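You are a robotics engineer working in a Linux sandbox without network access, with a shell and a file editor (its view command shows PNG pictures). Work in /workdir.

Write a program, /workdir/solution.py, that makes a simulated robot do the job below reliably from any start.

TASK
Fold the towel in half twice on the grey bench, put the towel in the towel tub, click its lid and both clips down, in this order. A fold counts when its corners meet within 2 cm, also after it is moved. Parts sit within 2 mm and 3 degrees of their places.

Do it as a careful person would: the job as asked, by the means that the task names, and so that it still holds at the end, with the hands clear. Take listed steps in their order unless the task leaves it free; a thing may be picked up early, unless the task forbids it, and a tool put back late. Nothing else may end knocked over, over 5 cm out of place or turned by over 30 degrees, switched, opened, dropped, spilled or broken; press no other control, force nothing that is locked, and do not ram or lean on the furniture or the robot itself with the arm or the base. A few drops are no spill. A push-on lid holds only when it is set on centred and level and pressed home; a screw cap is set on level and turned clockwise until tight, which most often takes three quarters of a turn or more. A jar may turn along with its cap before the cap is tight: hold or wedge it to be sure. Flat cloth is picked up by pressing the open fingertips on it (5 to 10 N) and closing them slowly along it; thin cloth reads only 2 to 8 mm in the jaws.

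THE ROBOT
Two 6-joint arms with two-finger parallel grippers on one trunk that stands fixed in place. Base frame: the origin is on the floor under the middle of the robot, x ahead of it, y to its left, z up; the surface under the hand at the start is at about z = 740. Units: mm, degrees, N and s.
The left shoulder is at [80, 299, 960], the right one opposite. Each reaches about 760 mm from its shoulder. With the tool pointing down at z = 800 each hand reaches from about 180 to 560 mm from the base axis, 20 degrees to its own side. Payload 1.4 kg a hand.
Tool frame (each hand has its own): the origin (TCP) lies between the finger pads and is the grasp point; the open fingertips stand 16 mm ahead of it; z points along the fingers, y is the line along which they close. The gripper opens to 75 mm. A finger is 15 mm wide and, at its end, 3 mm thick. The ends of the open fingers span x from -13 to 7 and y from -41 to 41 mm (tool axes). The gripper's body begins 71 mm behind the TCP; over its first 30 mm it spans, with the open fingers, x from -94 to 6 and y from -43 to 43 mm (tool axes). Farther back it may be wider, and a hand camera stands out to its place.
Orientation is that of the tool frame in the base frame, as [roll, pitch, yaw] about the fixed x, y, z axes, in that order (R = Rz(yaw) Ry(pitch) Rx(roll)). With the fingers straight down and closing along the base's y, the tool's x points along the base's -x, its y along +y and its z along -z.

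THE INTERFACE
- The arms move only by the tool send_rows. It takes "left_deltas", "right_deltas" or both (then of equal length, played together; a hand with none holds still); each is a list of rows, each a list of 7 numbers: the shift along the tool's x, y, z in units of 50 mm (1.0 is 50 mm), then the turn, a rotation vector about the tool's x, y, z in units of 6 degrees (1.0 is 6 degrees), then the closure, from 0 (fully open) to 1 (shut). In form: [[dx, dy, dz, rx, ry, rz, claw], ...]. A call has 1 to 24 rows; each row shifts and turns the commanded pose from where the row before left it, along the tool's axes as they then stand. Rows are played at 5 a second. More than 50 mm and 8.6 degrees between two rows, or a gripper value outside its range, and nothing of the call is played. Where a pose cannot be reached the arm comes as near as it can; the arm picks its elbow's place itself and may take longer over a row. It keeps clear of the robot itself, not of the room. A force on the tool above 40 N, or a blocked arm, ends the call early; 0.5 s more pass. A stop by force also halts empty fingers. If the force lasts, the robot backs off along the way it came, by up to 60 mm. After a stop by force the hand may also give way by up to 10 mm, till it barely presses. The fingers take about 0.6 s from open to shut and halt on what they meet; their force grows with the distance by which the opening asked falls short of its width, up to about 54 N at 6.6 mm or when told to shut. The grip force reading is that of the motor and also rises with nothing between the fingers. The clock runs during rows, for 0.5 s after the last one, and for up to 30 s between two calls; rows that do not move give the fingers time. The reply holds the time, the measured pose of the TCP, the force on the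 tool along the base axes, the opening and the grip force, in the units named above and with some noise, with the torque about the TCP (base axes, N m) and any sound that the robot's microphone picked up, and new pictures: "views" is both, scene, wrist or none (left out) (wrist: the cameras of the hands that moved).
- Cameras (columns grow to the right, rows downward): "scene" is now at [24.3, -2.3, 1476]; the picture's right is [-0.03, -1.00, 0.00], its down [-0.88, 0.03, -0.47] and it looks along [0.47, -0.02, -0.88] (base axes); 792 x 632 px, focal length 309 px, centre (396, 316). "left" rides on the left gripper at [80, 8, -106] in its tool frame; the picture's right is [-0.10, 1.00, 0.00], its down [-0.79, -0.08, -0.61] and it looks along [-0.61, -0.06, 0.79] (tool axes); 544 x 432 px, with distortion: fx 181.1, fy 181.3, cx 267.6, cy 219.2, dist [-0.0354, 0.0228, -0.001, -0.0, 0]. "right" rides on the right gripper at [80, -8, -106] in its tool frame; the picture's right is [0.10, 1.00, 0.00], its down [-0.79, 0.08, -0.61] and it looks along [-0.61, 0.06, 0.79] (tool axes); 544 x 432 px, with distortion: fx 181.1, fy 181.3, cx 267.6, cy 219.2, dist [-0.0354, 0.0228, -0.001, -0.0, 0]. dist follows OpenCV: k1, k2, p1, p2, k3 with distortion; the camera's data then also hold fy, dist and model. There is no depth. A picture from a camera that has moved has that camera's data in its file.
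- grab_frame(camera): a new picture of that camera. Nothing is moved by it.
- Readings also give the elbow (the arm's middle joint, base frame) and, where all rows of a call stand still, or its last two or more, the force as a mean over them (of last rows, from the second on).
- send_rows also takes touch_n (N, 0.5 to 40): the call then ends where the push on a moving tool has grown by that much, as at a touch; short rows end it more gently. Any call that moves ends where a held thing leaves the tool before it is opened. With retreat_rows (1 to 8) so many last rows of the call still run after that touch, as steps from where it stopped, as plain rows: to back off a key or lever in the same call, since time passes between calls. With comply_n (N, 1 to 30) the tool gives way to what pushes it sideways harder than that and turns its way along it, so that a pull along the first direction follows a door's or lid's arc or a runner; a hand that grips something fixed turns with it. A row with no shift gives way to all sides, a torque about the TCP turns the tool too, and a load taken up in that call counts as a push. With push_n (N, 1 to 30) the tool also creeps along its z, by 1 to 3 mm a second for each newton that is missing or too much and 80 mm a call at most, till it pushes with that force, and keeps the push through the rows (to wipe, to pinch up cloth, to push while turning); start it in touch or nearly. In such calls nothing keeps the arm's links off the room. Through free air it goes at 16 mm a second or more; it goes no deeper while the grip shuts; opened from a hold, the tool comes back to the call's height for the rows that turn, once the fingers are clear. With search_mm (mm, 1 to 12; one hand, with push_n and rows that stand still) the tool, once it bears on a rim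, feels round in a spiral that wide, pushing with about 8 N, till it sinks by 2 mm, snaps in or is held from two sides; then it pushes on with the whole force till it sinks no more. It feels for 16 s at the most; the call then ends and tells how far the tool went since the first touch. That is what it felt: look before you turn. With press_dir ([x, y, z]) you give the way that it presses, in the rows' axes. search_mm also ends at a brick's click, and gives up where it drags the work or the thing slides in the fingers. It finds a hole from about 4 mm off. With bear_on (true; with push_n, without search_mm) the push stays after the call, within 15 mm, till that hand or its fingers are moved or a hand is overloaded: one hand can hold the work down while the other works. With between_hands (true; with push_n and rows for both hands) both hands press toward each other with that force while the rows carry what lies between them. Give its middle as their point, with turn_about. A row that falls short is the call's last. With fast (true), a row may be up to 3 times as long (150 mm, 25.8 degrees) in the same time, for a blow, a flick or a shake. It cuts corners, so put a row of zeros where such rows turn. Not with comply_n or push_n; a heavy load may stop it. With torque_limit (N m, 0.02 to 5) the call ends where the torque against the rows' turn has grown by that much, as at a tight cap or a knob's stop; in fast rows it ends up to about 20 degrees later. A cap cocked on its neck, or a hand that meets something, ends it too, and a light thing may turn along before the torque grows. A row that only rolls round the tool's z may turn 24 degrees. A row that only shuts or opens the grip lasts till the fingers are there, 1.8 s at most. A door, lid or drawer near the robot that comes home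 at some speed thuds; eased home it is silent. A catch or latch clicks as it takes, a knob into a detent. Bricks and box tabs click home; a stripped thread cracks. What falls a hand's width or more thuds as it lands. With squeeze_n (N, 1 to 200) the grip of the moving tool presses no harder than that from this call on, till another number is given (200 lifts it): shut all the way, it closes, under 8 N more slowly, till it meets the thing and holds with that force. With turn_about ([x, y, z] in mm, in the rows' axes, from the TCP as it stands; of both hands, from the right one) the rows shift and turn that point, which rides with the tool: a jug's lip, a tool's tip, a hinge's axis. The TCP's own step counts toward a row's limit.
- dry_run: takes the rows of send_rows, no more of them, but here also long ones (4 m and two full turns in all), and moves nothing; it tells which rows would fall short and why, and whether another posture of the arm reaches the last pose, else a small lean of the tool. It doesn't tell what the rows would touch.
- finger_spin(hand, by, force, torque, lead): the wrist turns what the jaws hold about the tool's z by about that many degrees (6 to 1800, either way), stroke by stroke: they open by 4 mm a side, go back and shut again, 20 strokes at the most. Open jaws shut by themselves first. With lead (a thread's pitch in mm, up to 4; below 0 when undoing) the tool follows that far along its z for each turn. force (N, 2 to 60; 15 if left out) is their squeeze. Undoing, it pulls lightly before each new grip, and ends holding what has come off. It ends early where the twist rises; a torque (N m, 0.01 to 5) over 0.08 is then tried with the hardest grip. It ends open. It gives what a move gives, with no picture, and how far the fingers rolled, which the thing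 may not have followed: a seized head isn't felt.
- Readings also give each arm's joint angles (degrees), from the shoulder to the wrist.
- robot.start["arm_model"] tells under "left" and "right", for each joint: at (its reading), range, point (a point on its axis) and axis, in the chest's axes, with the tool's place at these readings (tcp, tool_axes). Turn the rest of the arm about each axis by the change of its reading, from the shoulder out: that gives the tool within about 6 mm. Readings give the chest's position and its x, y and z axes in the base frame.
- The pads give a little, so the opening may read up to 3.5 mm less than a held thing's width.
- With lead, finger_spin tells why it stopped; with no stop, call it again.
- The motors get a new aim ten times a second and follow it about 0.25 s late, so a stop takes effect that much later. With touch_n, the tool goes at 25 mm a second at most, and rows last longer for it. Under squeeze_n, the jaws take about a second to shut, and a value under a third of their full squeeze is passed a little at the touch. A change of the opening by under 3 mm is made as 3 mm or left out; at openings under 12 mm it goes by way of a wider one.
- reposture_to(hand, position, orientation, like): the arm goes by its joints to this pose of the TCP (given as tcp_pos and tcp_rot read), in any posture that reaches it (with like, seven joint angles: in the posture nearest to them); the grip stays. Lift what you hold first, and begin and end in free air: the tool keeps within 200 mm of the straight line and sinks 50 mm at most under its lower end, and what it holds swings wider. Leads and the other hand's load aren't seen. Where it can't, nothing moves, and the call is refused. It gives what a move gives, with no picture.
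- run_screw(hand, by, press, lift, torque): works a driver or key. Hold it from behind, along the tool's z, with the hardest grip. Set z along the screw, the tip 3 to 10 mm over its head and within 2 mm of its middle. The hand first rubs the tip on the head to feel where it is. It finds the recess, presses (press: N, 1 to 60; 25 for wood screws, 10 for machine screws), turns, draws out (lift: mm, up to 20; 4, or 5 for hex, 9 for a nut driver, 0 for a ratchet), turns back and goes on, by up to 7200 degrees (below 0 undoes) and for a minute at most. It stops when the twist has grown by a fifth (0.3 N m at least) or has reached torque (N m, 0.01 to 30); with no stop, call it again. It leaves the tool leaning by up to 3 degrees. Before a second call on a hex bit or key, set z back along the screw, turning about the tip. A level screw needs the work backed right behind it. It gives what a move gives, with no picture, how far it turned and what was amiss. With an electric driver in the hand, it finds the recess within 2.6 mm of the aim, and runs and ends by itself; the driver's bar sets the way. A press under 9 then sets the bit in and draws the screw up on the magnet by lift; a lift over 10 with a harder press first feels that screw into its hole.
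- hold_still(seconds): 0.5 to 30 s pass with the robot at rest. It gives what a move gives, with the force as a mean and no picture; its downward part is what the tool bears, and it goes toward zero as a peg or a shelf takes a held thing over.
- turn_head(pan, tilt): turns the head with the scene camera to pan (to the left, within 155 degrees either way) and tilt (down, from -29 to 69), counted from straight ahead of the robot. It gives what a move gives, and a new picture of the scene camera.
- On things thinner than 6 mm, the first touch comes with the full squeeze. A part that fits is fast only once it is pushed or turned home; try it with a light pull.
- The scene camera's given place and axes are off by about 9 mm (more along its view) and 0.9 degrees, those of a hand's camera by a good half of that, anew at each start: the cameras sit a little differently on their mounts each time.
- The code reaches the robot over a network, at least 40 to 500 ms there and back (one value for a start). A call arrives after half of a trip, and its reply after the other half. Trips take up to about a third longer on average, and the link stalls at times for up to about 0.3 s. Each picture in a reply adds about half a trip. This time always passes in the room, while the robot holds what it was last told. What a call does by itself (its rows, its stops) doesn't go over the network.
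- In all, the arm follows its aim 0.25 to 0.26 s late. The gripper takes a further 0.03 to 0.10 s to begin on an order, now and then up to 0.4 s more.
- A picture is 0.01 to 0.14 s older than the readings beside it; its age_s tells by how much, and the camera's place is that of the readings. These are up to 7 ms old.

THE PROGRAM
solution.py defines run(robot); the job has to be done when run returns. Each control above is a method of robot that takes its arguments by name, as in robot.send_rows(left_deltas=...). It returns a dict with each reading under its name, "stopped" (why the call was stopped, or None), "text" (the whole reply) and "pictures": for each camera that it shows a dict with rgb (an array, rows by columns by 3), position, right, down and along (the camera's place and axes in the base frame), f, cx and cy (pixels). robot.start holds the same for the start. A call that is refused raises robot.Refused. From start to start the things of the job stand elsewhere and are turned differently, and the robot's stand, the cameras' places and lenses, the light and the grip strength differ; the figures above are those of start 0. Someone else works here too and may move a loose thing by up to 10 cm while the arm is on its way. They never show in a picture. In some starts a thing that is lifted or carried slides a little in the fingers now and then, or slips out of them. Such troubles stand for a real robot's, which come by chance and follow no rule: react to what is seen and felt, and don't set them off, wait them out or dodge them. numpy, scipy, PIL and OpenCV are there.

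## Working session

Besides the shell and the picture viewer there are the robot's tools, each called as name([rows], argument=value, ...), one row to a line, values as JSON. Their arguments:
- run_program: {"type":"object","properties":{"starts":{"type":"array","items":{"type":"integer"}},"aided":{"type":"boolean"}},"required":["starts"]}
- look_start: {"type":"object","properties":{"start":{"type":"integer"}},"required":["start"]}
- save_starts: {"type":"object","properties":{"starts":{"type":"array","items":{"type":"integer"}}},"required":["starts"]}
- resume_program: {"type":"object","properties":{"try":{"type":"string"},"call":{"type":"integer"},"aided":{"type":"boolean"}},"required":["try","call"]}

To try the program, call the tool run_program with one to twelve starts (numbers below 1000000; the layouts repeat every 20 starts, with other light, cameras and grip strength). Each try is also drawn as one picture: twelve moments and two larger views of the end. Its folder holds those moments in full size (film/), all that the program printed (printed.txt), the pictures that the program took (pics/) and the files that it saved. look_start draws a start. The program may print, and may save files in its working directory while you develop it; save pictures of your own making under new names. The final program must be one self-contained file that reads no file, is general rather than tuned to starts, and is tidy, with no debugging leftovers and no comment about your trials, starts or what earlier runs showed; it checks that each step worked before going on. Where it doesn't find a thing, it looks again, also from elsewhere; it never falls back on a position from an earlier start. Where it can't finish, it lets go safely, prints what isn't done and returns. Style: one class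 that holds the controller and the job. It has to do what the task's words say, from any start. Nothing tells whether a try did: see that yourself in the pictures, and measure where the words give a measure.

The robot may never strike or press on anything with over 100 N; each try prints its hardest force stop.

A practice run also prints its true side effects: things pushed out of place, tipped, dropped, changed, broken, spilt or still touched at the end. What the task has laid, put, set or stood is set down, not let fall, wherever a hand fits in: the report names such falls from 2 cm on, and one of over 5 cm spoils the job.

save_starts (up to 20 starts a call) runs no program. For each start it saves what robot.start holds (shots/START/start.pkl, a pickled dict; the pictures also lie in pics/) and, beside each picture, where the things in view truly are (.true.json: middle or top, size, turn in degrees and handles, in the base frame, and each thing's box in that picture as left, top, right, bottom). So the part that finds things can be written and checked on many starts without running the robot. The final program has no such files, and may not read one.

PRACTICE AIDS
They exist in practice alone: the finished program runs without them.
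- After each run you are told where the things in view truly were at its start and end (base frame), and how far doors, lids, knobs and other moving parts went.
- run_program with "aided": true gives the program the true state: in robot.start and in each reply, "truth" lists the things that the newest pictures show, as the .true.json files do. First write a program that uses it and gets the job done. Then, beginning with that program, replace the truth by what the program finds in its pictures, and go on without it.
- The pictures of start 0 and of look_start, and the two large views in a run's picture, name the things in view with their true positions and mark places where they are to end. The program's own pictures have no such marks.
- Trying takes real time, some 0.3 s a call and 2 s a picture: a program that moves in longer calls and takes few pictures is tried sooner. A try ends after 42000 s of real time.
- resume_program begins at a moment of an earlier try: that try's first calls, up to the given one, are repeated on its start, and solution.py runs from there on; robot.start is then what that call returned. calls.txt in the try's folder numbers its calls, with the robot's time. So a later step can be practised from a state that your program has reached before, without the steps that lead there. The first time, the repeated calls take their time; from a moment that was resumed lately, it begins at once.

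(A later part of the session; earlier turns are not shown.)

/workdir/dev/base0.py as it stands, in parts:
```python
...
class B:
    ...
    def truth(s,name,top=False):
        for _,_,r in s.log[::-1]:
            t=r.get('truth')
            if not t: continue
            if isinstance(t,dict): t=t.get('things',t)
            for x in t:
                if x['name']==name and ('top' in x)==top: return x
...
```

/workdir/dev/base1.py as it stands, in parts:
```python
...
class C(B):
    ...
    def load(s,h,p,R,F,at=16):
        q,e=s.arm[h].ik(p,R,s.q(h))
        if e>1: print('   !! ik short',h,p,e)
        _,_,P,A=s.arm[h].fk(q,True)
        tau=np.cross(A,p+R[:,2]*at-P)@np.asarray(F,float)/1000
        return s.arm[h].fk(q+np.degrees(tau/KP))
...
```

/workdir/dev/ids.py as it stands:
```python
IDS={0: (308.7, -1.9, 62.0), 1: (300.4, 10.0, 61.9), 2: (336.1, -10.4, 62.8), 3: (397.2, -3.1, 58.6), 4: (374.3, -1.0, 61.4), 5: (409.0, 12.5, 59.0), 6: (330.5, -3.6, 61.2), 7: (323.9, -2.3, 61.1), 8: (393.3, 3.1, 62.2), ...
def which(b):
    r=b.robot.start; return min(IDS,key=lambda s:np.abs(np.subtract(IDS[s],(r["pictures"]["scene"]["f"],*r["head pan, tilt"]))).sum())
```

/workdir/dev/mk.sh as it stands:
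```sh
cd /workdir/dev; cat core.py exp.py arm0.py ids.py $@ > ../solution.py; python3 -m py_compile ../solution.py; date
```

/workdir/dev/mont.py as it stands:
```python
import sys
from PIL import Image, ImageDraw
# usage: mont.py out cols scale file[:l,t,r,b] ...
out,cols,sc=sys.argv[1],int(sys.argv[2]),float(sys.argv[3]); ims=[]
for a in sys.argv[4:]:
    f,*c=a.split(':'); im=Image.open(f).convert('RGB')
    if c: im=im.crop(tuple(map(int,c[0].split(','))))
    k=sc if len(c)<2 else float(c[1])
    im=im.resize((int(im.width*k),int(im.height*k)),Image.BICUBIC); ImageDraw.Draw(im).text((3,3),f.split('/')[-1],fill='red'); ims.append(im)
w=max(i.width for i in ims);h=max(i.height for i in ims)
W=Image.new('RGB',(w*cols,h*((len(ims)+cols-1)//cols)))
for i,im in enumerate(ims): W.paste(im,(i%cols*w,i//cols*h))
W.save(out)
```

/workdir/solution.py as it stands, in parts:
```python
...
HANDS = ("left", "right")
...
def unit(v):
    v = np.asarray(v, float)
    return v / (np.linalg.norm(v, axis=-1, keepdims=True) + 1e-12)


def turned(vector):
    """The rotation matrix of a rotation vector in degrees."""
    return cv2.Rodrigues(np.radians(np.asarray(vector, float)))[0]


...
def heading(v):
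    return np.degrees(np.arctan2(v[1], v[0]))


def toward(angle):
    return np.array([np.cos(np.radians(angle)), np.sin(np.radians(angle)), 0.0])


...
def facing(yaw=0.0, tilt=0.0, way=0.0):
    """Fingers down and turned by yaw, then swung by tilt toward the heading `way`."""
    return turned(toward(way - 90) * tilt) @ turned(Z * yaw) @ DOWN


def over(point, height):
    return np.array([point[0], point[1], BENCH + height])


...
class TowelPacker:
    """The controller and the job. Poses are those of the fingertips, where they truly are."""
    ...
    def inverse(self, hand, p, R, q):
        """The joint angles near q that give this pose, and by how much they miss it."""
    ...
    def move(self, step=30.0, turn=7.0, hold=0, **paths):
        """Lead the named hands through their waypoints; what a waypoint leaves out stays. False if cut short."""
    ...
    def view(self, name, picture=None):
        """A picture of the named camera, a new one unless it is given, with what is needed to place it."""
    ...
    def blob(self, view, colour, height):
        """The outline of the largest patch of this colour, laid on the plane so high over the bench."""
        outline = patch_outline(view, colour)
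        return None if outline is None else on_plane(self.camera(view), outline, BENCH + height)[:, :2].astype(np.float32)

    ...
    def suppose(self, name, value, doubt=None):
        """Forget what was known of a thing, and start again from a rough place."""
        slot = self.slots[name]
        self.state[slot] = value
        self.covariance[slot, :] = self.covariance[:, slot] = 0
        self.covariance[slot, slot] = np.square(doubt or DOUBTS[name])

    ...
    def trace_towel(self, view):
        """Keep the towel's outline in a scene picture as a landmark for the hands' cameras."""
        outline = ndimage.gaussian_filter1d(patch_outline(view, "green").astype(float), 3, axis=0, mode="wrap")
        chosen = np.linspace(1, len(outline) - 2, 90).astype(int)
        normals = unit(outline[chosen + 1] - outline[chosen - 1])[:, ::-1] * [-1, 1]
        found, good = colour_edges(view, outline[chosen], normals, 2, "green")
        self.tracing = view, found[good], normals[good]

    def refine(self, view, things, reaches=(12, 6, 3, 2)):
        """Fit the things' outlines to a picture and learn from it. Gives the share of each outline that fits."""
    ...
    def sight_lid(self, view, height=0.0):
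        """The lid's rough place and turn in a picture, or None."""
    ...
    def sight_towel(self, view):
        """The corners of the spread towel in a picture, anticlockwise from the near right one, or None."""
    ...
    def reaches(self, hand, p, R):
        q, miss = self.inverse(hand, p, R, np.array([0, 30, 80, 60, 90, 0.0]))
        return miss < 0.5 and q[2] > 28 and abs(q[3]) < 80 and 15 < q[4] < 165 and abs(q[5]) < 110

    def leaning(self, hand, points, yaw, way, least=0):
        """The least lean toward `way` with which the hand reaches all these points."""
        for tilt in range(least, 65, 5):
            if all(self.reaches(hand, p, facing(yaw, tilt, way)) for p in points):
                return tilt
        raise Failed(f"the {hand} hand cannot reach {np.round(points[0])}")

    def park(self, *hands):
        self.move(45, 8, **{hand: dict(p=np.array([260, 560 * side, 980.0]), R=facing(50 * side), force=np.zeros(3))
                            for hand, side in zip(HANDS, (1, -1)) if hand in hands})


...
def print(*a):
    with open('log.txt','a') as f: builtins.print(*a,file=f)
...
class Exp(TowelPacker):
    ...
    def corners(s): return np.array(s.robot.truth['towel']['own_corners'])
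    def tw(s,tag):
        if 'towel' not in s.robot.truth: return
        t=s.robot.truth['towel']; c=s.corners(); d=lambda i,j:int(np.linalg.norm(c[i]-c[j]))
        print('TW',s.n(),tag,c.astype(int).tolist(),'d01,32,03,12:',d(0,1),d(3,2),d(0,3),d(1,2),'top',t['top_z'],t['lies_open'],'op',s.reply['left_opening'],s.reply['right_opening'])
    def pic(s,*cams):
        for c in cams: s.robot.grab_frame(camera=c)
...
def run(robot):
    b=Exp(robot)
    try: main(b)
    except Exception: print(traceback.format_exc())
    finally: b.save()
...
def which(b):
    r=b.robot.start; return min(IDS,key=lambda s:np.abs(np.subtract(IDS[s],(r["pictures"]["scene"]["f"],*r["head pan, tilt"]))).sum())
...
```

run_program(starts=[0], aided=true)

```text
start 0: the program ran to its end; ended at 49 s after 27 calls; force stops 0; side effects: none; picture: runs/009_start0/film.png
truly, at the start (base frame, mm): towel middle [389.0, -105.0, 742.0], its own corners [[247.0, -282.0, 743.0], [527.0, -281.0, 741.0], [538.0, 70.0, 741.0], [243.0, 71.0, 741.0]], 95% lying open; grey bench top [469.0, 350.0, 740.0], turned -90.0 degrees; towel tub top [608.0, 284.0, 744.0], turned -103.0 degrees; towel tub middle [608.0, 284.0, 769.0], turned -103.0 degrees; blue tub lid middle [340.0, 230.0, 758.0], turned 95.0 degrees; right tub clip middle [328.0, 362.0, 754.0], turned to 99.8 degrees (shut 0.0, open 100.0); left tub clip middle [352.0, 98.0, 754.0], turned to 99.8 degrees (shut 0.0, open 100.0); crumpled t-shirt middle [372.0, 545.0, 770.0], its own corners (two of the hem, then the upper outer ends) [[295.0, 565.0, 742.0], [361.0, 516.0, 744.0], [360.0, 459.0, 741.0], [317.0, 634.0, 741.0]], the middle of its top edge [471.0, 520.0, 749.0], 18% lying open
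truly, at the end (base frame, mm): towel middle [389.0, -105.0, 742.0], its own corners [[247.0, -282.0, 743.0], [527.0, -281.0, 741.0], [538.0, 70.0, 741.0], [243.0, 71.0, 741.0]], 95% lying open; towel tub middle [608.0, 284.0, 769.0], turned -103.0 degrees; blue tub lid middle [340.0, 230.0, 758.0], turned 95.0 degrees; left tub clip middle [352.0, 98.0, 754.0], turned to 99.8 degrees (shut 0.0, open 100.0); right tub clip middle [328.0, 362.0, 754.0], turned to 99.8 degrees (shut 0.0, open 100.0)
truly, parts that move: right tub clip turns from 0 (shut) to 100 (open) degrees: 99.8 at the start, 99.8 to 99.8 on the way, 99.8 at the end; left tub clip turns from 0 (shut) to 100 (open) degrees: 99.8 at the start, 99.8 to 99.8 on the way, 99.8 at the end
```

```bash
cd /workdir; D=$(ls -d runs/*_start0 | tail -1); cat $D/log.txt; python3 dev/mont.py pics/z.png 2 2 $(ls $D/pics/*scene.png | tail -2 | sed 's/$/:240,170,640,420/')
```

```text
-90 30 90 30 right hand would fall short: row 19, 20 (row 19: the arm would meet the other arm; short by 10.0 mm and 0.0 degrees; no clear posture reaches the last pose from here; it does with the tool turned by [0.0, -13.0, -8.0] degrees about the base axes)
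-90 35 90 35 every row is in reach
-90 35 90 20 right hand would fall short: row 17, 18, 19, 20 (row 17: the arm would meet the other arm; short by 8.0 mm and 0.0 degrees; no clear posture reaches the last pose from here; it does with the tool turned by [11.0, 10.0, 4.0] degrees about the base axes)
-90 35 -90 35 every row is in reach
-90 30 -90 30 every row is in reach
-90 35 -90 20 every row is in reach
-90 20 -90 35 every row is in reach
```

View /workdir/pics/z.png

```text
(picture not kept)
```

```bash
cd /workdir/dev; cat > e7.py <<'E'
O=np.zeros(3)
def survey(b):
    V=[b.view(h,b.robot.start['pictures'][h]) for h in HANDS]
    b.park(*HANDS); v=b.view('scene'); b.suppose('lid',b.sight_lid(v)); b.trace_towel(v); b.refine(v,('lid',),(4,2,2))
    for w in V: b.refine(w,('lid','towel'),(40,25,15,8,4,2))
    return v
def pinch(b,g,R,op,force=7,rate=8,again=0):
    hs=list(g)
    b.move(15,**{h:[dict(p=g[h]+Z*10,R=R[h],opening=op),dict(p=g[h]+Z*4),dict(p=g[h]),dict(force=-Z*force)] for h in hs})
    for k in range(3):
        o={h:b.reply[h+'_opening'] for h in hs}; n=max(1,int(np.ceil(max(o.values())/rate)))
        ok=b.move(**{h:[dict(p=g[h],R=R[h],force=-Z*force,opening=o[h])]*(k>0)+[dict(p=g[h]+Z*.6*(i%2),opening=x) for i,x in enumerate(np.linspace(o[h],0,n+1))][1:] for h in hs}); b.tw('pinch')
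        if ok: break
        for h in hs: b.aim[h]['opening']=b.reply[h+'_opening']
    for k in range(again):
        bad=[h for h in hs if b.reply[h+'_opening']>5.5]
        if not bad: break
        b.pic(*bad)
        b.move(**{h:[dict(p=g[h]+Z*.6*(i%2),opening=x) for i,x in enumerate((25,25,25,18,12,6,0))] for h in bad}); b.tw('repinch')
    b.pic(*hs)
def fit(b,h,p,R,way):
    for k in range(0,50,2):
        Q=turned(toward(way-90)*k)@R
        if b.reaches(h,p,Q): return dict(p=p,R=Q,force=O)
    print('unreachable',h,p); return dict(p=p,R=R,force=O)
def main(b):
    sid=which(b)
    # op1, inset, rate, op2, force2, again, hands2, grip depth
    op,ins,rate,op2,f2,again,two,dep={0:(50,30,8,50,7,0,1,25),1:(40,30,8,62,7,0,1,35),4:(60,30,8,75,7,0,1,45),6:(50,30,14,50,12,0,1,35),7:(40,45,14,62,12,0,1,25),8:(60,45,14,75,12,0,1,45),
       10:(50,45,8,50,7,1,1,35),12:(50,18,8,62,4,1,1,25),16:(40,18,8,75,9,1,1,45),17:(50,30,5,40,9,0,1,35),19:(50,30,8,75,10,1,0,35),2:(50,30,25,62,9,0,1,35)}[sid]
    v=survey(b)
    c=np.c_[b.sight_towel(v),np.full(4,741.)]; u=unit(c[1]-c[0]+c[2]-c[3]); w=np.cross(Z,u); a=heading(u)
    p=c[1]+w*95-u*25; R=facing(a,b.leaning('right',[p+u*50+Z*50],a,a),a); gl=(c[2]+c[3])/2-w*ins; RL=facing(a-90,b.leaning('left',[gl+Z*90],a-90,a-90),a-90)
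    b.move(45,8,hold=1,right=[dict(p=np.array([380,-380,920.]),R=facing(-10,10)),dict(p=p+Z*70,R=R)],left=[dict(p=np.array([330,330,950.]),R=facing(-20)),dict(p=gl+Z*90,R=RL,opening=op)])
    for h in HANDS: b.refine(b.view(h),('lid','towel'),(25,15,8,4,2))
    b.move(12,right=[dict(p=p+Z*10),dict(p=p),dict(force=-Z*3),dict(force=-Z*3+u*2.5),dict(p=p+u*40),dict(force=O),dict(p=p+u*40+Z*30)]); off=(np.c_[b.sight_towel(v),np.full(4,741.)]-np.array([x for x in b.robot.start['truth'] if x['name']=='towel'][0]['own_corners'])).mean(0)*[1,1,0]
    b.tw('smooth'); c=b.corners()+off; c[:,2]=741; u=unit(c[1]-c[0]+c[2]-c[3]); w=np.cross(Z,u); a=heading(u); print('off',off)
    g={'right':(c[0]+c[1])/2+w*ins,'left':(c[2]+c[3])/2-w*ins}; R={'left':RL,'right':facing(a-90,10,a-90)}; yl=c[2:,1].mean()
    b.move(45,8,right=dict(p=g['right']+Z*60,R=R['right'],opening=op),left=dict(p=g['left']+Z*60))
    pinch(b,g,R,op,rate=rate)
    m=(g['left']+g['right'])/2; L=150-op/2; xc=400
    def at(x,y,z,t):
        Q=turned(Z*t); return {h:fit(b,h,over((x,y),z)+Q@(g[h]-m),Q@R[h],-90 if h=='left' else a+t-90) for h in HANDS}
    def path(P): Q=[at(*p) for p in P]; return {h:[q[h] for q in Q] for h in Q[0]}
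    T=90-a; y0=yl-5
    b.move(22,hold=1,**path([(*m[:2],1,0),(*m[:2],90,0),(m[0],m[1]+20,175,10),(xc,m[1]+90,185,45),(xc,y0,170,T)])); b.tw('hang'); b.pic('scene')
    e=y0-80-(L-30)-10
    b.move(14,**path([(xc,y0-15,145,T),(xc,y0-80,L-20,T),(xc,e+10,10,T),(xc,e,8,T)])); b.tw('laid')
    P=path([(xc,e-30,16,T),(xc,e-30,60,T)])
    b.move(15,**{h:[dict(opening=30),{}]+P[h] for h in HANDS}); b.tw('fold1')
    c=b.corners()+off; m=over(np.array(b.robot.truth['towel']['centre'])+off,3); u=unit((c[0]+c[1]-c[2]-c[3])*[1,1,0]); w=np.cross(Z,u); a=heading(u)
    if two: g={'left':m+w*50,'right':m-w*48}; R={'left':facing(a-90,20,a-90),'right':facing(a-90,25,a+90)}
    else: g={'left':m}; R={'left':facing(a-90,b.leaning('left',[m+Z*100],a-90,a-90),a-90)}
    b.move(45,8,right=dict(p=m-w*150+Z*90,R=facing(a-90,25,a+90),opening=op2),left=dict(p=m+w*110+Z*90,R=facing(a-90,20,a-90),opening=op2)); b.pic('scene',*HANDS)
    if not two: b.park('right')
    b.move(30,**{h:dict(p=g[h]+Z*40,R=R[h]) for h in g})
    pinch(b,g,R,op2,f2,rate,again)
    L=175-op2/2; x0=275; y0=m[1]+10
    def at(x,y,z): return {h:fit(b,h,over((x,y),z)+g[h]-m,R[h],-90 if h=='left' else 0) for h in g}
    b.move(22,**path([(*m[:2],3),(*m[:2],90)])); b.tw('half'); b.pic('left')
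    b.move(22,hold=1,**path([(m[0]-30,y0,180),(x0,y0,195)])); b.tw('hang'); b.pic('scene','left')
    e=x0+80+(L-30)+10
    b.move(14,**path([(x0+15,y0,170),(x0+80,y0,L-20),(e-10,y0,12),(e,y0,10)])); b.tw('laid')
    P=path([(e+35,y0,20),(e+35,y0,65)])
    b.move(15,**{h:[dict(opening=30),{}]+P[h] for h in g}); b.tw('fold2')
    m=np.array(b.robot.truth['towel']['centre'])+off; R={'left':facing(a-90,30,a-90)}
    b.move(45,8,hold=1,right=[dict(p=np.array([400,-330,900.]),R=facing(-70,10)),dict(p=np.array([300,-500,950.]),R=facing(-50))],left=dict(p=over(m+X*40-Y*20,110),R=R['left'],opening=75)); b.pic('scene')
    o=b.blob(b.view('left'),'green',10); o=o[abs(o[:,1]-m[1])<40]; x=o[:,0].max(); print('crease',x,m)
    op3=min(75,2*dep); g={'left':over((x-dep+op3/2,m[1]),2)}; m=g['left']
    pinch(b,g,R,op3,7,rate)
    b.move(22,**path([(*m[:2],2),(m[0]-20,m[1],80)])); b.tw('half'); b.pic('left')
    b.move(22,hold=1,**path([(m[0]-100,y0,180),(x0,y0,195)])); b.tw('hang'); b.pic('scene','left')
    L=175-dep/2; e=x0+80+(L-30)+10
    b.move(14,**path([(x0+15,y0,170),(x0+80,y0,L-20),(e-10,y0,12),(e,y0,10)])); b.tw('laid')
    P=path([(e+25,y0,25),(e+25,y0,65),(e-50,y0-20,110)])
    b.move(20,**{h:[dict(opening=40),{}]+P[h] for h in g}); b.tw('moved'); b.pic('left','scene')
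E
sh mk.sh e7.py; cat > fake.py <<'E'
# kinematic stand-in for the robot: catches programming errors before a real run
import sys,pickle,numpy as np,os,importlib.util
from scipy.spatial.transform import Rotation as Rot
sp=importlib.util.spec_from_file_location('sol','/workdir/solution.py'); S=importlib.util.module_from_spec(sp); sp.loader.exec_module(S)
L=pickle.load(open(sys.argv[1]+'/log.pkl','rb'))[0]
class Fake:
    class Refused(Exception): pass
    start=L[0][2]
    def __init__(s):
        s.r=dict(s.start); s.k=S.TowelPacker(s); s.pics={c:[r['pictures'][c] for n,_,r in L[1:] if c in r['pictures']] for c in ('scene','left','right')}
    def send_rows(s,**k):
        r=dict(s.r); r['text']=''
        for h in S.HANDS:
            p=np.array(r[h+'_tcp_pos']); R=Rot.from_euler('xyz',r[h+'_tcp_rot'],degrees=True).as_matrix(); q=np.array(r[h+'_joint angles'])[S.JOINTS]
            for row in k.get(h+'_deltas',[]):
                p=p+R@row[:3]*50; R=R@S.turned(np.array(row[3:6])*6); r[h+'_opening']=max(2,75*(1-row[6])); q,e=s.k.inverse(h,p+16*R[:,2],R,q); n=len(k[h+'_deltas'])
                if e>1 or q[2]<17: print('reach',h,p,q,e)
            r[h+'_tcp_pos']=p.tolist(); r[h+'_tcp_rot']=Rot.from_matrix(R).as_euler('xyz',degrees=True).tolist(); r[h+'_joint angles']=np.insert(q,2,0).tolist()
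        r['t']+=n*.2+.7; s.r=r; return r
    def grab_frame(s,camera):
        P=s.pics[camera]; return dict(text='',pictures={camera:P.pop(0) if len(P)>1 else P[0]})
os.makedirs('/tmp/fk',exist_ok=True); os.chdir('/tmp/fk'); open('log.txt','w').close(); S.Exp.save=lambda s:0
S.run(Fake()); print(''.join(l[:22]+'\n' if l.startswith('TW') else l for l in open('log.txt').readlines()[-int(sys.argv[2]):]))
E
python3 fake.py ../runs/008_start0 14
```

```text
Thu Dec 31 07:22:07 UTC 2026
reach left [ 355.7 -152.7  830.7] [ 53.   72.5  24.   84.6  90.6 118. ] 6.891779431793595
reach left [ 364.5 -152.5  831.9] [ 52.4  72.3  24.   83.5  91.  118. ] 6.891802739652209
reach left [ 372.2 -151.2  833.1] [ 51.8  72.2  24.   82.8  91.5 118. ] 6.8918195192247085
reach left [ 379.3 -149.2  834. ] [ 51.2  72.1  24.   82.2  92.  118. ] 6.891831187065575
reach left [ 386.  -146.8  834.8] [ 50.7  72.   24.   81.8  92.6 118. ] 6.891838600644184
reach left [ 392.3 -144.   835.4] [ 50.2  71.9  24.   81.4  93.2 118. ] 6.891842229321262
reach left [ 398.2 -141.1  835.8] [ 49.8  71.9  24.   81.2  93.9 118. ] 6.891842271528243
reach left [ 403.9 -138.   836.1] [ 49.3  71.8  24.   80.9  94.6 118. ] 6.891838718971437
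reach left [ 409.4 -134.7  836.2] [ 48.9  71.8  24.   80.7  95.3 118. ] 6.891831383777021
reach left [ 414.6 -131.4  836.1] [ 48.5  71.8  24.   80.5  96.2 118. ] 6.89181989841248
reach left [ 419.7 -128.   835.9] [ 48.2  71.8  24.   80.4  97.  118. ] 6.891803691902466
reach left [ 424.5 -124.5  835.4] [ 47.8  71.8  24.   80.2  98.  118. ] 6.8917819405388325
reach left [ 429.2 -120.9  834.8] [ 47.6  71.9  24.   80.1  99.  118. ] 6.891753485840455
reach left [ 433.6 -117.2  833.9] [ 47.3  71.9  24.   80.  100.2 118. ] 6.891716705407451
reach left [ 438.  -113.5  832.8] [ 47.1  72.1  24.   79.9 101.5 118. ] 6.89166931128331
reach left [ 427.6 -116.9  823.4] [ 47.6  72.8  24.6  80.   99.8 118. ] 6.891714942323716
reach left [ 417.2 -120.5  814.3] [ 48.2  73.7  24.6  80.5  98.1 118. ] 6.8917632963839335
reach left [ 405.6 -123.2  805.2] [ 48.6  74.8  24.6  81.1  96.1 118. ] 6.891804803503853
reach left [ 391.2 -122.   774.5] [ 48.7  80.6  19.9  83.9  93.  118. ] 6.891915934089681
reach left [ 385.6 -113.9  777.9] [ 47.4  78.1  24.8  83.6  89.2 118. ] 6.891887138366872
reach left [ 391.5 -119.5  772.3] [ 46.9  83.8  14.7  87.   87.6 118. ] 6.892531703096468
reach left [ 397.4 -125.2  767.8] [ 46.5  82.6  18.5  82.6  86.4 118. ] 6.89197525800827
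reach left [ 383.2 -110.1  763.7] [ 46.4  81.3  22.   85.1  86.5 118. ] 6.891932064149598
reach left [ 392.7 -118.2  756.4] [ 46.5  84.8  16.4  84.7  87.  118. ] 7.052057442728384
reach left [ 390.5 -114.5  749.2] [ 46.7  86.3  14.7  85.9  88.2 118. ] 7.200017645817242
reach left [ 381.2 -101.8  742.9] [ 46.4  82.5  24.1  83.7  87.7 118. ] 7.606260449346646
reach left [ 395.6 -116.   732.6] [ 46.8  84.   23.   78.5  89.2 118. ] 7.1078823416238075
reach left [ 391.8 -111.4  734.3] [ 46.5  86.   18.6  82.7  88.6 118. ] 7.356998598651458
reach left [380.8 -99.5 735.7] [ 46.4  83.1  24.5  83.2  88.3 118. ] 7.803989781677779
reach left [380.8 -99.4 735.7] [ 46.4  83.2  24.4  83.3  88.3 118. ] 7.810924414994645
reach left [379.6 -98.2 735.8] [ 46.5  83.3  24.3  83.8  88.4 118. ] 7.85564239211778
reach left [ 383.  -101.8  735.7] [ 46.4  84.4  21.8  84.   88.3 118. ] 7.736060697873392
reach left [ 385.7 -104.9  735.2] [ 46.5  86.5  17.5  85.5  88.5 118. ] 7.630764062721872
reach left [ 390.1 -108.7  734.8] [ 46.2  87.1  16.5  84.7  87.8 118. ] 7.516131285890892
reach left [ 390.  -111.4  742. ] [ 46.5  86.6  15.9  85.2  88.1 118. ] 7.36148065739949
reach left [ 387.2 -110.6  750.2] [ 46.6  86.1  15.   87.1  87.7 118. ] 7.2802041279178304
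reach left [ 386.3 -111.8  757.5] [ 46.6  84.9  15.9  87.2  87.3 118. ] 7.1026503793875255
reach left [ 394.5 -121.6  764.1] [ 46.2  83.8  16.9  84.2  85.8 118. ] 6.891965913431406
reach left [ 405.1 -134.6  779.9] [ 47.1  79.   22.8  78.2  88.5 118. ] 6.892008915668062
reach left [ 389.7 -118.5  759.7] [ 47.5  84.6  15.6  85.8  89.4 118. ] 6.891989757616532
reach left [ 404.7 -137.9  794. ] [ 48.9  76.5  24.2  77.9  93.3 118. ] 7.320576812623255
reach left [ 411.4 -151.   831.6] [ 51.1  71.7  25.5  76.1  99.7 118. ] 7.340910522648009
reach left [ 397.3 -140.7  854.8] [ 52.2  68.5  26.1  81.  101.8 118. ] 6.891525919522994
reach left [ 395.2 -146.2  872.1] [ 53.6  66.6  26.1  81.  104.6 118. ] 6.891371549374306
reach left [ 392.4 -151.6  889.7] [ 55.   64.8  26.1  81.  107.4 118. ] 6.8911844393134105
reach left [ 389.  -156.8  907.3] [ 56.5  63.   26.1  81.  110.3 118. ] 6.890955318951052
reach left [ 385.  -161.7  925. ] [ 58.   61.3  26.1  80.9 113.2 118. ] 6.890676202947357
reach left [ 367.5 -172.4  931.5] [ 60.6  60.7  26.1  81.3 115.  118. ] 6.890463922380282
reach left [ 347.8 -183.2  938.2] [ 63.3  60.   26.1  81.7 116.4 118. ] 6.890264885502463
reach left [ 326.5 -193.9  944.8] [ 66.2  59.4  26.1  82.1 117.9 118. ] 6.8900392841154545
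reach left [ 303.6 -204.2  951. ] [ 69.2  58.8  26.1  82.4 119.5 118. ] 6.8897801493242286
reach left [ 301.7 -205.2  950.7] [ 69.5  58.9  26.1  82.4 119.8 118. ] 6.889739327903459
reach left [ 307.1 -200.7  941.6] [ 68.1  59.3  26.7  82.4 117.5 118. ] 6.890046694979873
reach left [ 313.9 -195.8  933.3] [ 66.7  60.   26.7  82.6 115.4 118. ] 6.8902844908971055
reach left [ 320.  -190.8  925.1] [ 65.3  60.7  26.7  82.9 113.4 118. ] 6.890496489073223
reach left [ 331.4 -184.1  917.6] [ 63.4  61.5  26.7  82.8 111.7 118. ] 6.890672508142497
reach left [ 342.4 -177.6  910. ] [ 61.6  62.2  26.7  82.7 110.2 118. ] 6.890823391790213
reach left [ 352.8 -171.1  902.2] [ 59.9  63.   26.7  82.5 108.8 118. ] 6.890956258014483
reach left [ 362.6 -164.9  894.5] [ 58.3  63.8  26.7  82.3 107.5 118. ] 6.891073982487042
reach left [ 371.9 -158.7  886.8] [ 56.8  64.7  26.7  82.1 106.3 118. ] 6.891178771058814
reach left [ 380.7 -152.6  879.1] [ 55.4  65.5  26.7  81.8 105.2 118. ] 6.891272307653953
reach left [ 387.6 -146.5  869.4] [ 54.   66.5  26.7  81.6 103.7 118. ] 6.891372829566227
reach left [ 394.1 -140.5  859.8] [ 52.6  67.6  26.7  81.4 102.3 118. ] 6.89146205658575
reach left [ 400.2 -134.6  850.4] [ 51.4  68.6  26.7  81.2 101.  118. ] 6.891540040900888
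reach left [ 405.9 -128.8  841. ] [ 50.1  69.7  26.7  81.   99.8 118. ] 6.891608123364833
reach left [ 411.2 -123.1  831.8] [ 49.   70.7  26.7  80.7  98.6 118. ] 6.8916673749938795
reach left [ 416.1 -117.5  822.7] [ 47.9  71.7  26.7  80.4  97.6 118. ] 6.891718678592881
reach left [ 420.6 -111.9  813.7] [ 46.8  72.8  26.7  80.1  96.5 118. ] 6.89176279113457
reach left [ 424.8 -106.4  804.8] [ 45.8  73.8  26.7  79.9  95.5 118. ] 6.8918003847716305
reach left [ 428.6 -100.8  796.1] [ 44.8  74.8  26.7  79.6  94.6 118. ] 6.8918320720942425
reach left [432.  -95.4 787.6] [ 43.9  75.8  26.7  79.4  93.7 118. ] 6.891858420503359
reach left [435.1 -89.9 779.3] [ 43.   76.7  26.7  79.1  92.9 118. ] 6.891879959658429
reach left [437.8 -84.5 771.1] [ 42.1  77.7  26.7  78.9  92.1 118. ] 6.891897184858125
reach left [440.2 -79.2 763.2] [ 41.3  78.6  26.7  78.7  91.3 118. ] 6.891910558266263
reach left [444.1 -74.9 761. ] [ 40.6  78.9  26.7  78.5  91.2 118. ] 6.891914214070663
reach left [443.3 -74.3 761.2] [ 40.5  78.6  27.3  78.4  90.8 118. ] 6.891907549958907
reach left [443.4 -74.2 761.2] [ 40.5  78.6  27.3  78.4  90.9 118. ] 6.891907342630245
reach left [448.8 -70.3 763.1] [ 39.9  78.3  27.3  78.3  91.3 118. ] 6.891904902440786
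reach left [454.  -66.3 764.9] [ 39.4  78.1  27.3  78.2  91.8 118. ] 6.891901654817738
reach left [459.  -62.3 766.6] [ 38.9  77.9  27.3  78.1  92.2 118. ] 6.891897964951966
reach left [462.2 -64.6 778.1] [ 39.2  76.5  27.3  78.2  93.4 118. ] 6.891878872055077
reach left [465.  -66.8 789.6] [ 39.6  75.2  27.3  78.3  94.7 118. ] 6.891850851301504
reach left [467.7 -68.8 801.2] [ 40.   73.9  27.3  78.3  96.2 118. ] 6.891815435838303
reach left [462.4 -73.7 804.3] [ 40.9  73.2  27.9  78.3  96.5 118. ] 6.891790062864344
reach left [458.1 -79.  807.3] [ 41.8  72.9  27.9  78.4  97.1 118. ] 6.8917721869241735
reach left [453.4 -84.7 810.4] [ 42.7  72.5  27.9  78.5  97.5 118. ] 6.891756053624481
reach left [448.4 -90.5 813.6] [ 43.6  72.2  27.9  78.6  97.9 118. ] 6.891739509682505
reach left [443.1 -96.4 816.9] [ 44.6  71.8  27.9  78.7  98.3 118. ] 6.891722290000856
reach left [ 437.6 -102.3  820.1] [ 45.5  71.4  27.9  78.8  98.7 118. ] 6.891704391276773
reach left [ 431.9 -108.3  823.5] [ 46.5  71.1  27.9  78.8  99.2 118. ] 6.891685835335332
reach left [ 426.  -114.3  826.8] [ 47.5  70.7  27.9  78.9  99.6 118. ] 6.891666647642429
reach left [ 419.8 -120.3  830.2] [ 48.5  70.3  27.9  79.  100.  118. ] 6.891646856317805
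reach left [ 413.3 -126.4  833.7] [ 49.6  69.9  27.9  79.1 100.4 118. ] 6.891626492355251
reach left [ 406.6 -132.5  837.2] [ 50.6  69.5  27.9  79.2 100.8 118. ] 6.8916055898621895
reach left [ 399.6 -138.6  840.7] [ 51.7  69.2  27.9  79.2 101.2 118. ] 6.891584186320436
reach left [ 392.4 -144.8  844.2] [ 52.8  68.8  27.9  79.3 101.5 118. ] 6.891562322886101
reach left [ 384.9 -150.9  847.8] [ 53.9  68.4  27.9  79.4 101.9 118. ] 6.891540044732197
reach left [ 384.3 -151.4  847.9] [ 54.   68.4  27.9  79.4 102.  118. ] 6.8915359161587055
reach left [ 384.2 -151.4  847.9] [ 54.   68.4  27.9  79.4 102.  118. ] 6.891535439068152
reach left [ 384.2 -151.4  847.9] [ 54.   68.4  27.9  79.4 102.  118. ] 6.891535413511338
reach left [ 384.2 -151.4  847.9] [ 54.   68.4  27.9  79.4 102.  118. ] 6.891535415752543
reach left [ 384.2 -151.4  847.9] [ 54.   68.4  27.9  79.4 102.  118. ] 6.891535416473337
reach left [ 384.2 -151.4  847.9] [ 54.   68.4  27.9  79.4 102.  118. ] 6.891535416559889
reach left [ 391.5 -143.6  841.2] [ 52.7  68.8  28.5  79.1 101.1 118. ] 6.891572958651974
reach left [ 400.6 -135.4  834.5] [ 51.2  69.5  28.5  79.  100.6 118. ] 6.891602058553773
reach left [ 408.7 -127.6  827.9] [ 49.9  70.2  28.5  78.9 100.  118. ] 6.891632153833615
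reach left [ 416.3 -119.8  821.5] [ 48.6  71.   28.5  78.7  99.5 118. ] 6.891659854093879
reach left [ 423.3 -112.2  815.3] [ 47.4  71.6  28.5  78.6  99.  118. ] 6.891684832805802
reach left [ 429.9 -104.6  809.2] [ 46.2  72.3  28.5  78.5  98.6 118. ] 6.891707300587295
reach left [436.1 -97.1 803.2] [ 45.1  73.   28.5  78.4  98.1 118. ] 6.891727504311294
reach left [441.8 -89.7 797.3] [ 44.   73.6  28.5  78.3  97.7 118. ] 6.891745671991145
reach left [447.1 -82.4 791.6] [ 42.9  74.3  28.5  78.2  97.3 118. ] 6.8917620104995505
reach left [452.  -75.3 786.1] [ 41.9  74.9  28.5  78.1  96.9 118. ] 6.891776707197091
reach left [456.5 -68.3 780.7] [ 40.9  75.5  28.5  78.1  96.6 118. ] 6.891789931502696
reach left [460.8 -61.4 775.5] [ 39.9  76.1  28.5  78.   96.2 118. ] 6.891801836321533
reach left [464.7 -54.7 770.4] [ 39.   76.7  28.5  77.9  95.9 118. ] 6.891812559391356
reach left [468.3 -48.1 765.5] [ 38.1  77.2  28.5  77.8  95.6 118. ] 6.8918222245613245
reach left [471.6 -41.7 760.7] [ 37.3  77.8  28.5  77.8  95.3 118. ] 6.89183094300529
reach left [474.7 -35.5 756.1] [ 36.5  78.3  28.5  77.7  95.1 118. ] 6.891838814371381
reach left [477.6 -29.4 751.6] [ 35.7  78.8  28.5  77.7  94.8 118. ] 6.89184592786072
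reach left [476.7 -27.8 747.4] [ 35.5  79.3  28.5  77.7  94.4 118. ] 6.891854540984508
reach left [475.8 -27.2 744.6] [ 35.4  79.6  28.5  77.6  94.1 118. ] 6.891862097969875
reach left [473.1 -24.6 737.3] [ 35.3  80.3  28.8  77.6  94.1 118. ] 6.980172025633528
reach left [470.5 -21.9 730.4] [ 35.3  80.9  29.1  77.5  94.3 118. ] 7.070161790002115
reach left [467.9 -19.2 723.5] [ 35.3  81.6  29.4  77.5  94.5 118. ] 7.159946629097075
reach left [465.1 -16.4 716.7] [ 35.3  82.2  29.8  77.4  94.8 118. ] 7.249518382780326
reach left [461.2 -14.3 714.9] [ 35.   81.6  31.6  77.   93.7 118. ] 7.414572328186282
reach left [462.2 -14.8 717.6] [ 35.   81.3  31.6  77.   93.9 118. ] 7.370450037703418
reach left [462.5 -14.8 718.2] [ 35.1  81.2  31.6  77.1  94.  118. ] 7.355098300699862
reach left [462.4 -14.7 717.8] [ 35.1  81.2  31.6  77.1  94.  118. ] 7.356628959407831
reach left [462.5 -14.7 718.1] [ 35.1  81.2  31.6  77.1  94.1 118. ] 7.351924370760764
reach left [462.4 -14.7 717.8] [ 35.1  81.2  31.6  77.1  94.1 118. ] 7.355897558733709
reach left [462.5 -14.7 718.1] [ 35.1  81.2  31.6  77.1  94.1 118. ] 7.351755708437837
reach left [461.5 -15.8 724.6] [ 34.8  79.8  33.   76.8  92.7 118. ] 7.340584690993934
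reach left [464.6 -18.9 733.5] [ 34.9  78.9  32.8  76.9  92.7 118. ] 7.171190036452411
reach left [466.9 -21.4 740.3] [ 34.9  78.3  32.5  77.1  92.5 118. ] 7.030058957938751
reach left [469.1 -24.  747. ] [ 34.9  77.7  32.2  77.2  92.2 118. ] 6.891829401413472
reach left [471.9 -28.2 759.5] [ 35.3  76.2  32.2  77.3  93.  118. ] 6.891808369434882
reach left [474.8 -32.2 772.8] [ 35.9  74.7  32.2  77.3  94.3 118. ] 6.891775590098053
reach left [477.4 -36.  786.3] [ 36.5  73.1  32.2  77.4  95.7 118. ] 6.891733215869516
reach left [479.7 -39.7 800. ] [ 37.2  71.5  32.2  77.5  97.2 118. ] 6.891681363193718
reach left [478.1 -45.  814.1] [ 38.1  69.6  32.7  77.5  98.4 118. ] 6.891613541444199
reach left [477.8 -50.1 827.5] [ 39.1  68.1  32.8  77.7 100.  118. ] 6.8915395744814765
reach left [476.5 -55.8 841.3] [ 40.1  66.6  32.8  77.8 101.6 118. ] 6.8914569544404065
reach left [474.7 -61.7 855.5] [ 41.2  65.   32.8  77.9 103.2 118. ] 6.8913604880816655
reach left [472.2 -67.7 870.2] [ 42.3  63.4  32.8  78.1 104.9 118. ] 6.891246848655745
reach left [469.1 -73.7 885.2] [ 43.6  61.8  32.8  78.2 106.7 118. ] 6.891112901603971
reach left [460.2 -83.1 890.2] [ 45.2  61.3  32.8  78.4 107.7 118. ] 6.891031294701436
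reach left [449.7 -93.4 894.9] [ 46.9  60.8  32.8  78.6 108.1 118. ] 6.890978772769064
reach left [ 438.1 -104.1  899.8] [ 48.6  60.3  32.8  78.9 108.6 118. ] 6.890928982934153
reach left [ 425.4 -115.   904.9] [ 50.5  59.7  32.8  79.1 109.  118. ] 6.890875923388211
reach left [ 411.5 -126.1  910. ] [ 52.5  59.1  32.8  79.4 109.4 118. ] 6.890818730856248
reach left [ 396.3 -137.2  915.1] [ 54.6  58.6  32.8  79.7 109.8 118. ] 6.890757325345438
reach left [ 379.7 -148.2  920.2] [ 56.8  58.   32.8  80.  110.2 118. ] 6.8906917864229085
reach left [ 361.7 -159.2  925.2] [ 59.1  57.4  32.8  80.4 110.6 118. ] 6.890622339794043
reach left [ 342.2 -169.9  930.2] [ 61.5  56.9  32.8  80.8 111.  118. ] 6.890549393046576
reach left [ 321.2 -180.1  935. ] [ 64.1  56.3  32.8  81.3 111.4 118. ] 6.890473565653146
reach left [ 298.6 -189.8  939.7] [ 66.8  55.7  32.8  81.7 111.8 118. ] 6.8903957092392565
reach left [ 274.5 -198.6  944.1] [ 69.6  55.2  32.8  82.3 112.1 118. ] 6.89031691320185
reach left [ 249.  -206.5  948.3] [ 72.5  54.7  32.8  82.9 112.3 118. ] 6.8902384889781985
reach left [ 248.1 -206.8  948.5] [ 72.6  54.7  32.8  82.9 112.3 118. ] 6.890236028489452
reach left [ 253.7 -191.7  938.7] [ 70.4  55.1  33.2  85.3 108.7 118. ] 6.890384623592767
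reach left [ 260.7 -188.7  931. ] [ 69.   55.9  33.2  85.3 107.  118. ] 6.890544903949083
reach left [ 270.  -210.8  929.3] [ 70.   58.3  30.3  81.4 110.7 118. ] 6.890666418262472
reach left [ 281.6 -206.   922.1] [ 68.5  59.1  30.3  81.3 109.9 118. ] 6.890751107456763
reach left [ 294.  -200.3  916.2] [ 66.8  59.7  30.3  81.2 109.  118. ] 6.890846649588484
reach left [ 306.  -194.6  910.2] [ 65.1  60.3  30.3  81.  108.1 118. ] 6.890931606940366
reach left [ 317.5 -188.8  904.2] [ 63.6  61.   30.3  80.9 107.2 118. ] 6.8910091572656045
reach left [ 328.4 -182.9  898.1] [ 62.   61.6  30.3  80.7 106.4 118. ] 6.891080257338245
reach left [ 338.7 -176.9  892.1] [ 60.6  62.3  30.3  80.5 105.7 118. ] 6.891145549475338
reach left [ 347.4 -170.4  881.7] [ 59.   63.4  30.3  80.4 104.3 118. ] 6.891247740548021
reach left [ 355.7 -163.8  871.6] [ 57.4  64.5  30.3  80.4 102.8 118. ] 6.891343174107958
reach left [ 363.4 -157.2  861.6] [ 56.   65.6  30.3  80.3 101.4 118. ] 6.891426164591554
reach left [ 370.6 -150.6  851.7] [ 54.6  66.7  30.3  80.1 100.2 118. ] 6.891498426739372
reach left [ 377.3 -144.1  841.9] [ 53.2  67.8  30.3  80.   99.  118. ] 6.891561419298001
reach left [ 383.4 -137.7  832.2] [ 52.   68.9  30.3  79.8  97.8 118. ] 6.891616313086991
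reach left [ 389.1 -131.3  822.7] [ 50.7  69.9  30.3  79.7  96.8 118. ] 6.891664072739393
reach left [ 394.3 -125.   813.3] [ 49.6  71.   30.3  79.5  95.8 118. ] 6.891705506916587
reach left [ 399.1 -118.7  804.1] [ 48.5  72.1  30.3  79.3  94.9 118. ] 6.891741306693897
reach left [ 403.4 -112.5  795.1] [ 47.4  73.1  30.3  79.1  94.  118. ] 6.8917720741267425
reach left [ 407.4 -106.3  786.3] [ 46.4  74.2  30.3  79.   93.1 118. ] 6.891798342665949
reach left [ 411.  -100.2  777.7] [ 45.4  75.2  30.3  78.8  92.4 118. ] 6.8918205912456125
reach left [414.2 -94.2 769.3] [ 44.4  76.2  30.3  78.6  91.6 118. ] 6.891839253738529
reach left [417.1 -88.2 761.1] [ 43.5  77.1  30.3  78.5  90.9 118. ] 6.891854725207101
reach left [421.4 -83.7 758.9] [ 42.8  77.4  30.3  78.4  90.8 118. ] 6.891858037043999
reach left [420.4 -82.9 759.2] [ 42.7  77.1  30.9  78.3  90.5 118. ] 6.891850236589998
reach left [420.5 -82.7 759.1] [ 42.7  77.1  30.9  78.3  90.5 118. ] 6.891849975056693
reach left [427.6 -79.3 764.4] [ 42.2  76.4  30.9  78.2  91.4 118. ] 6.891838850055779
reach left [434.5 -75.7 769.3] [ 41.7  75.8  30.9  78.1  92.4 118. ] 6.891824749002766
reach left [438.5 -79.1 784.9] [ 42.2  74.   30.9  78.2  94.1 118. ] 6.891784704239499
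reach left [442.  -82.4 800.6] [ 42.9  72.1  30.9  78.2  96.  118. ] 6.89172927235823
reach left [435.2 -91.8 809. ] [ 44.4  71.2  30.9  78.4  97.  118. ] 6.891692101102079
reach left [ 427.3 -101.9  817.7] [ 46.   70.2  30.9  78.5  97.8 118. ] 6.891659051015931
reach left [ 418.6 -112.   826.6] [ 47.6  69.2  30.9  78.6  98.5 118. ] 6.891622670666383
reach left [ 409.3 -122.2  835.8] [ 49.3  68.2  30.9  78.7  99.3 118. ] 6.8915814940111835
reach left [ 399.2 -132.3  845. ] [ 51.   67.2  30.9  78.9 100.2 118. ] 6.891534855443722
unreachable left [275.  -91.7 935. ]
   >> 41 ['']
TW #41 t78 r15 hang [[
unreachable left [290.  -91.7 910. ]
unreachable left [355.  -91.7 882.5]
unreachable left [487.5 -91.7 752. ]
unreachable left [497.5 -91.7 750. ]
   >> 44 ['']
TW #44 t83 r17 laid [[
unreachable left [522.5 -91.7 765. ]
unreachable left [522.5 -91.7 805. ]
unreachable left [ 447.5 -111.7  850. ]
   >> 45 ['']
TW #45 t86 r18 moved [
```

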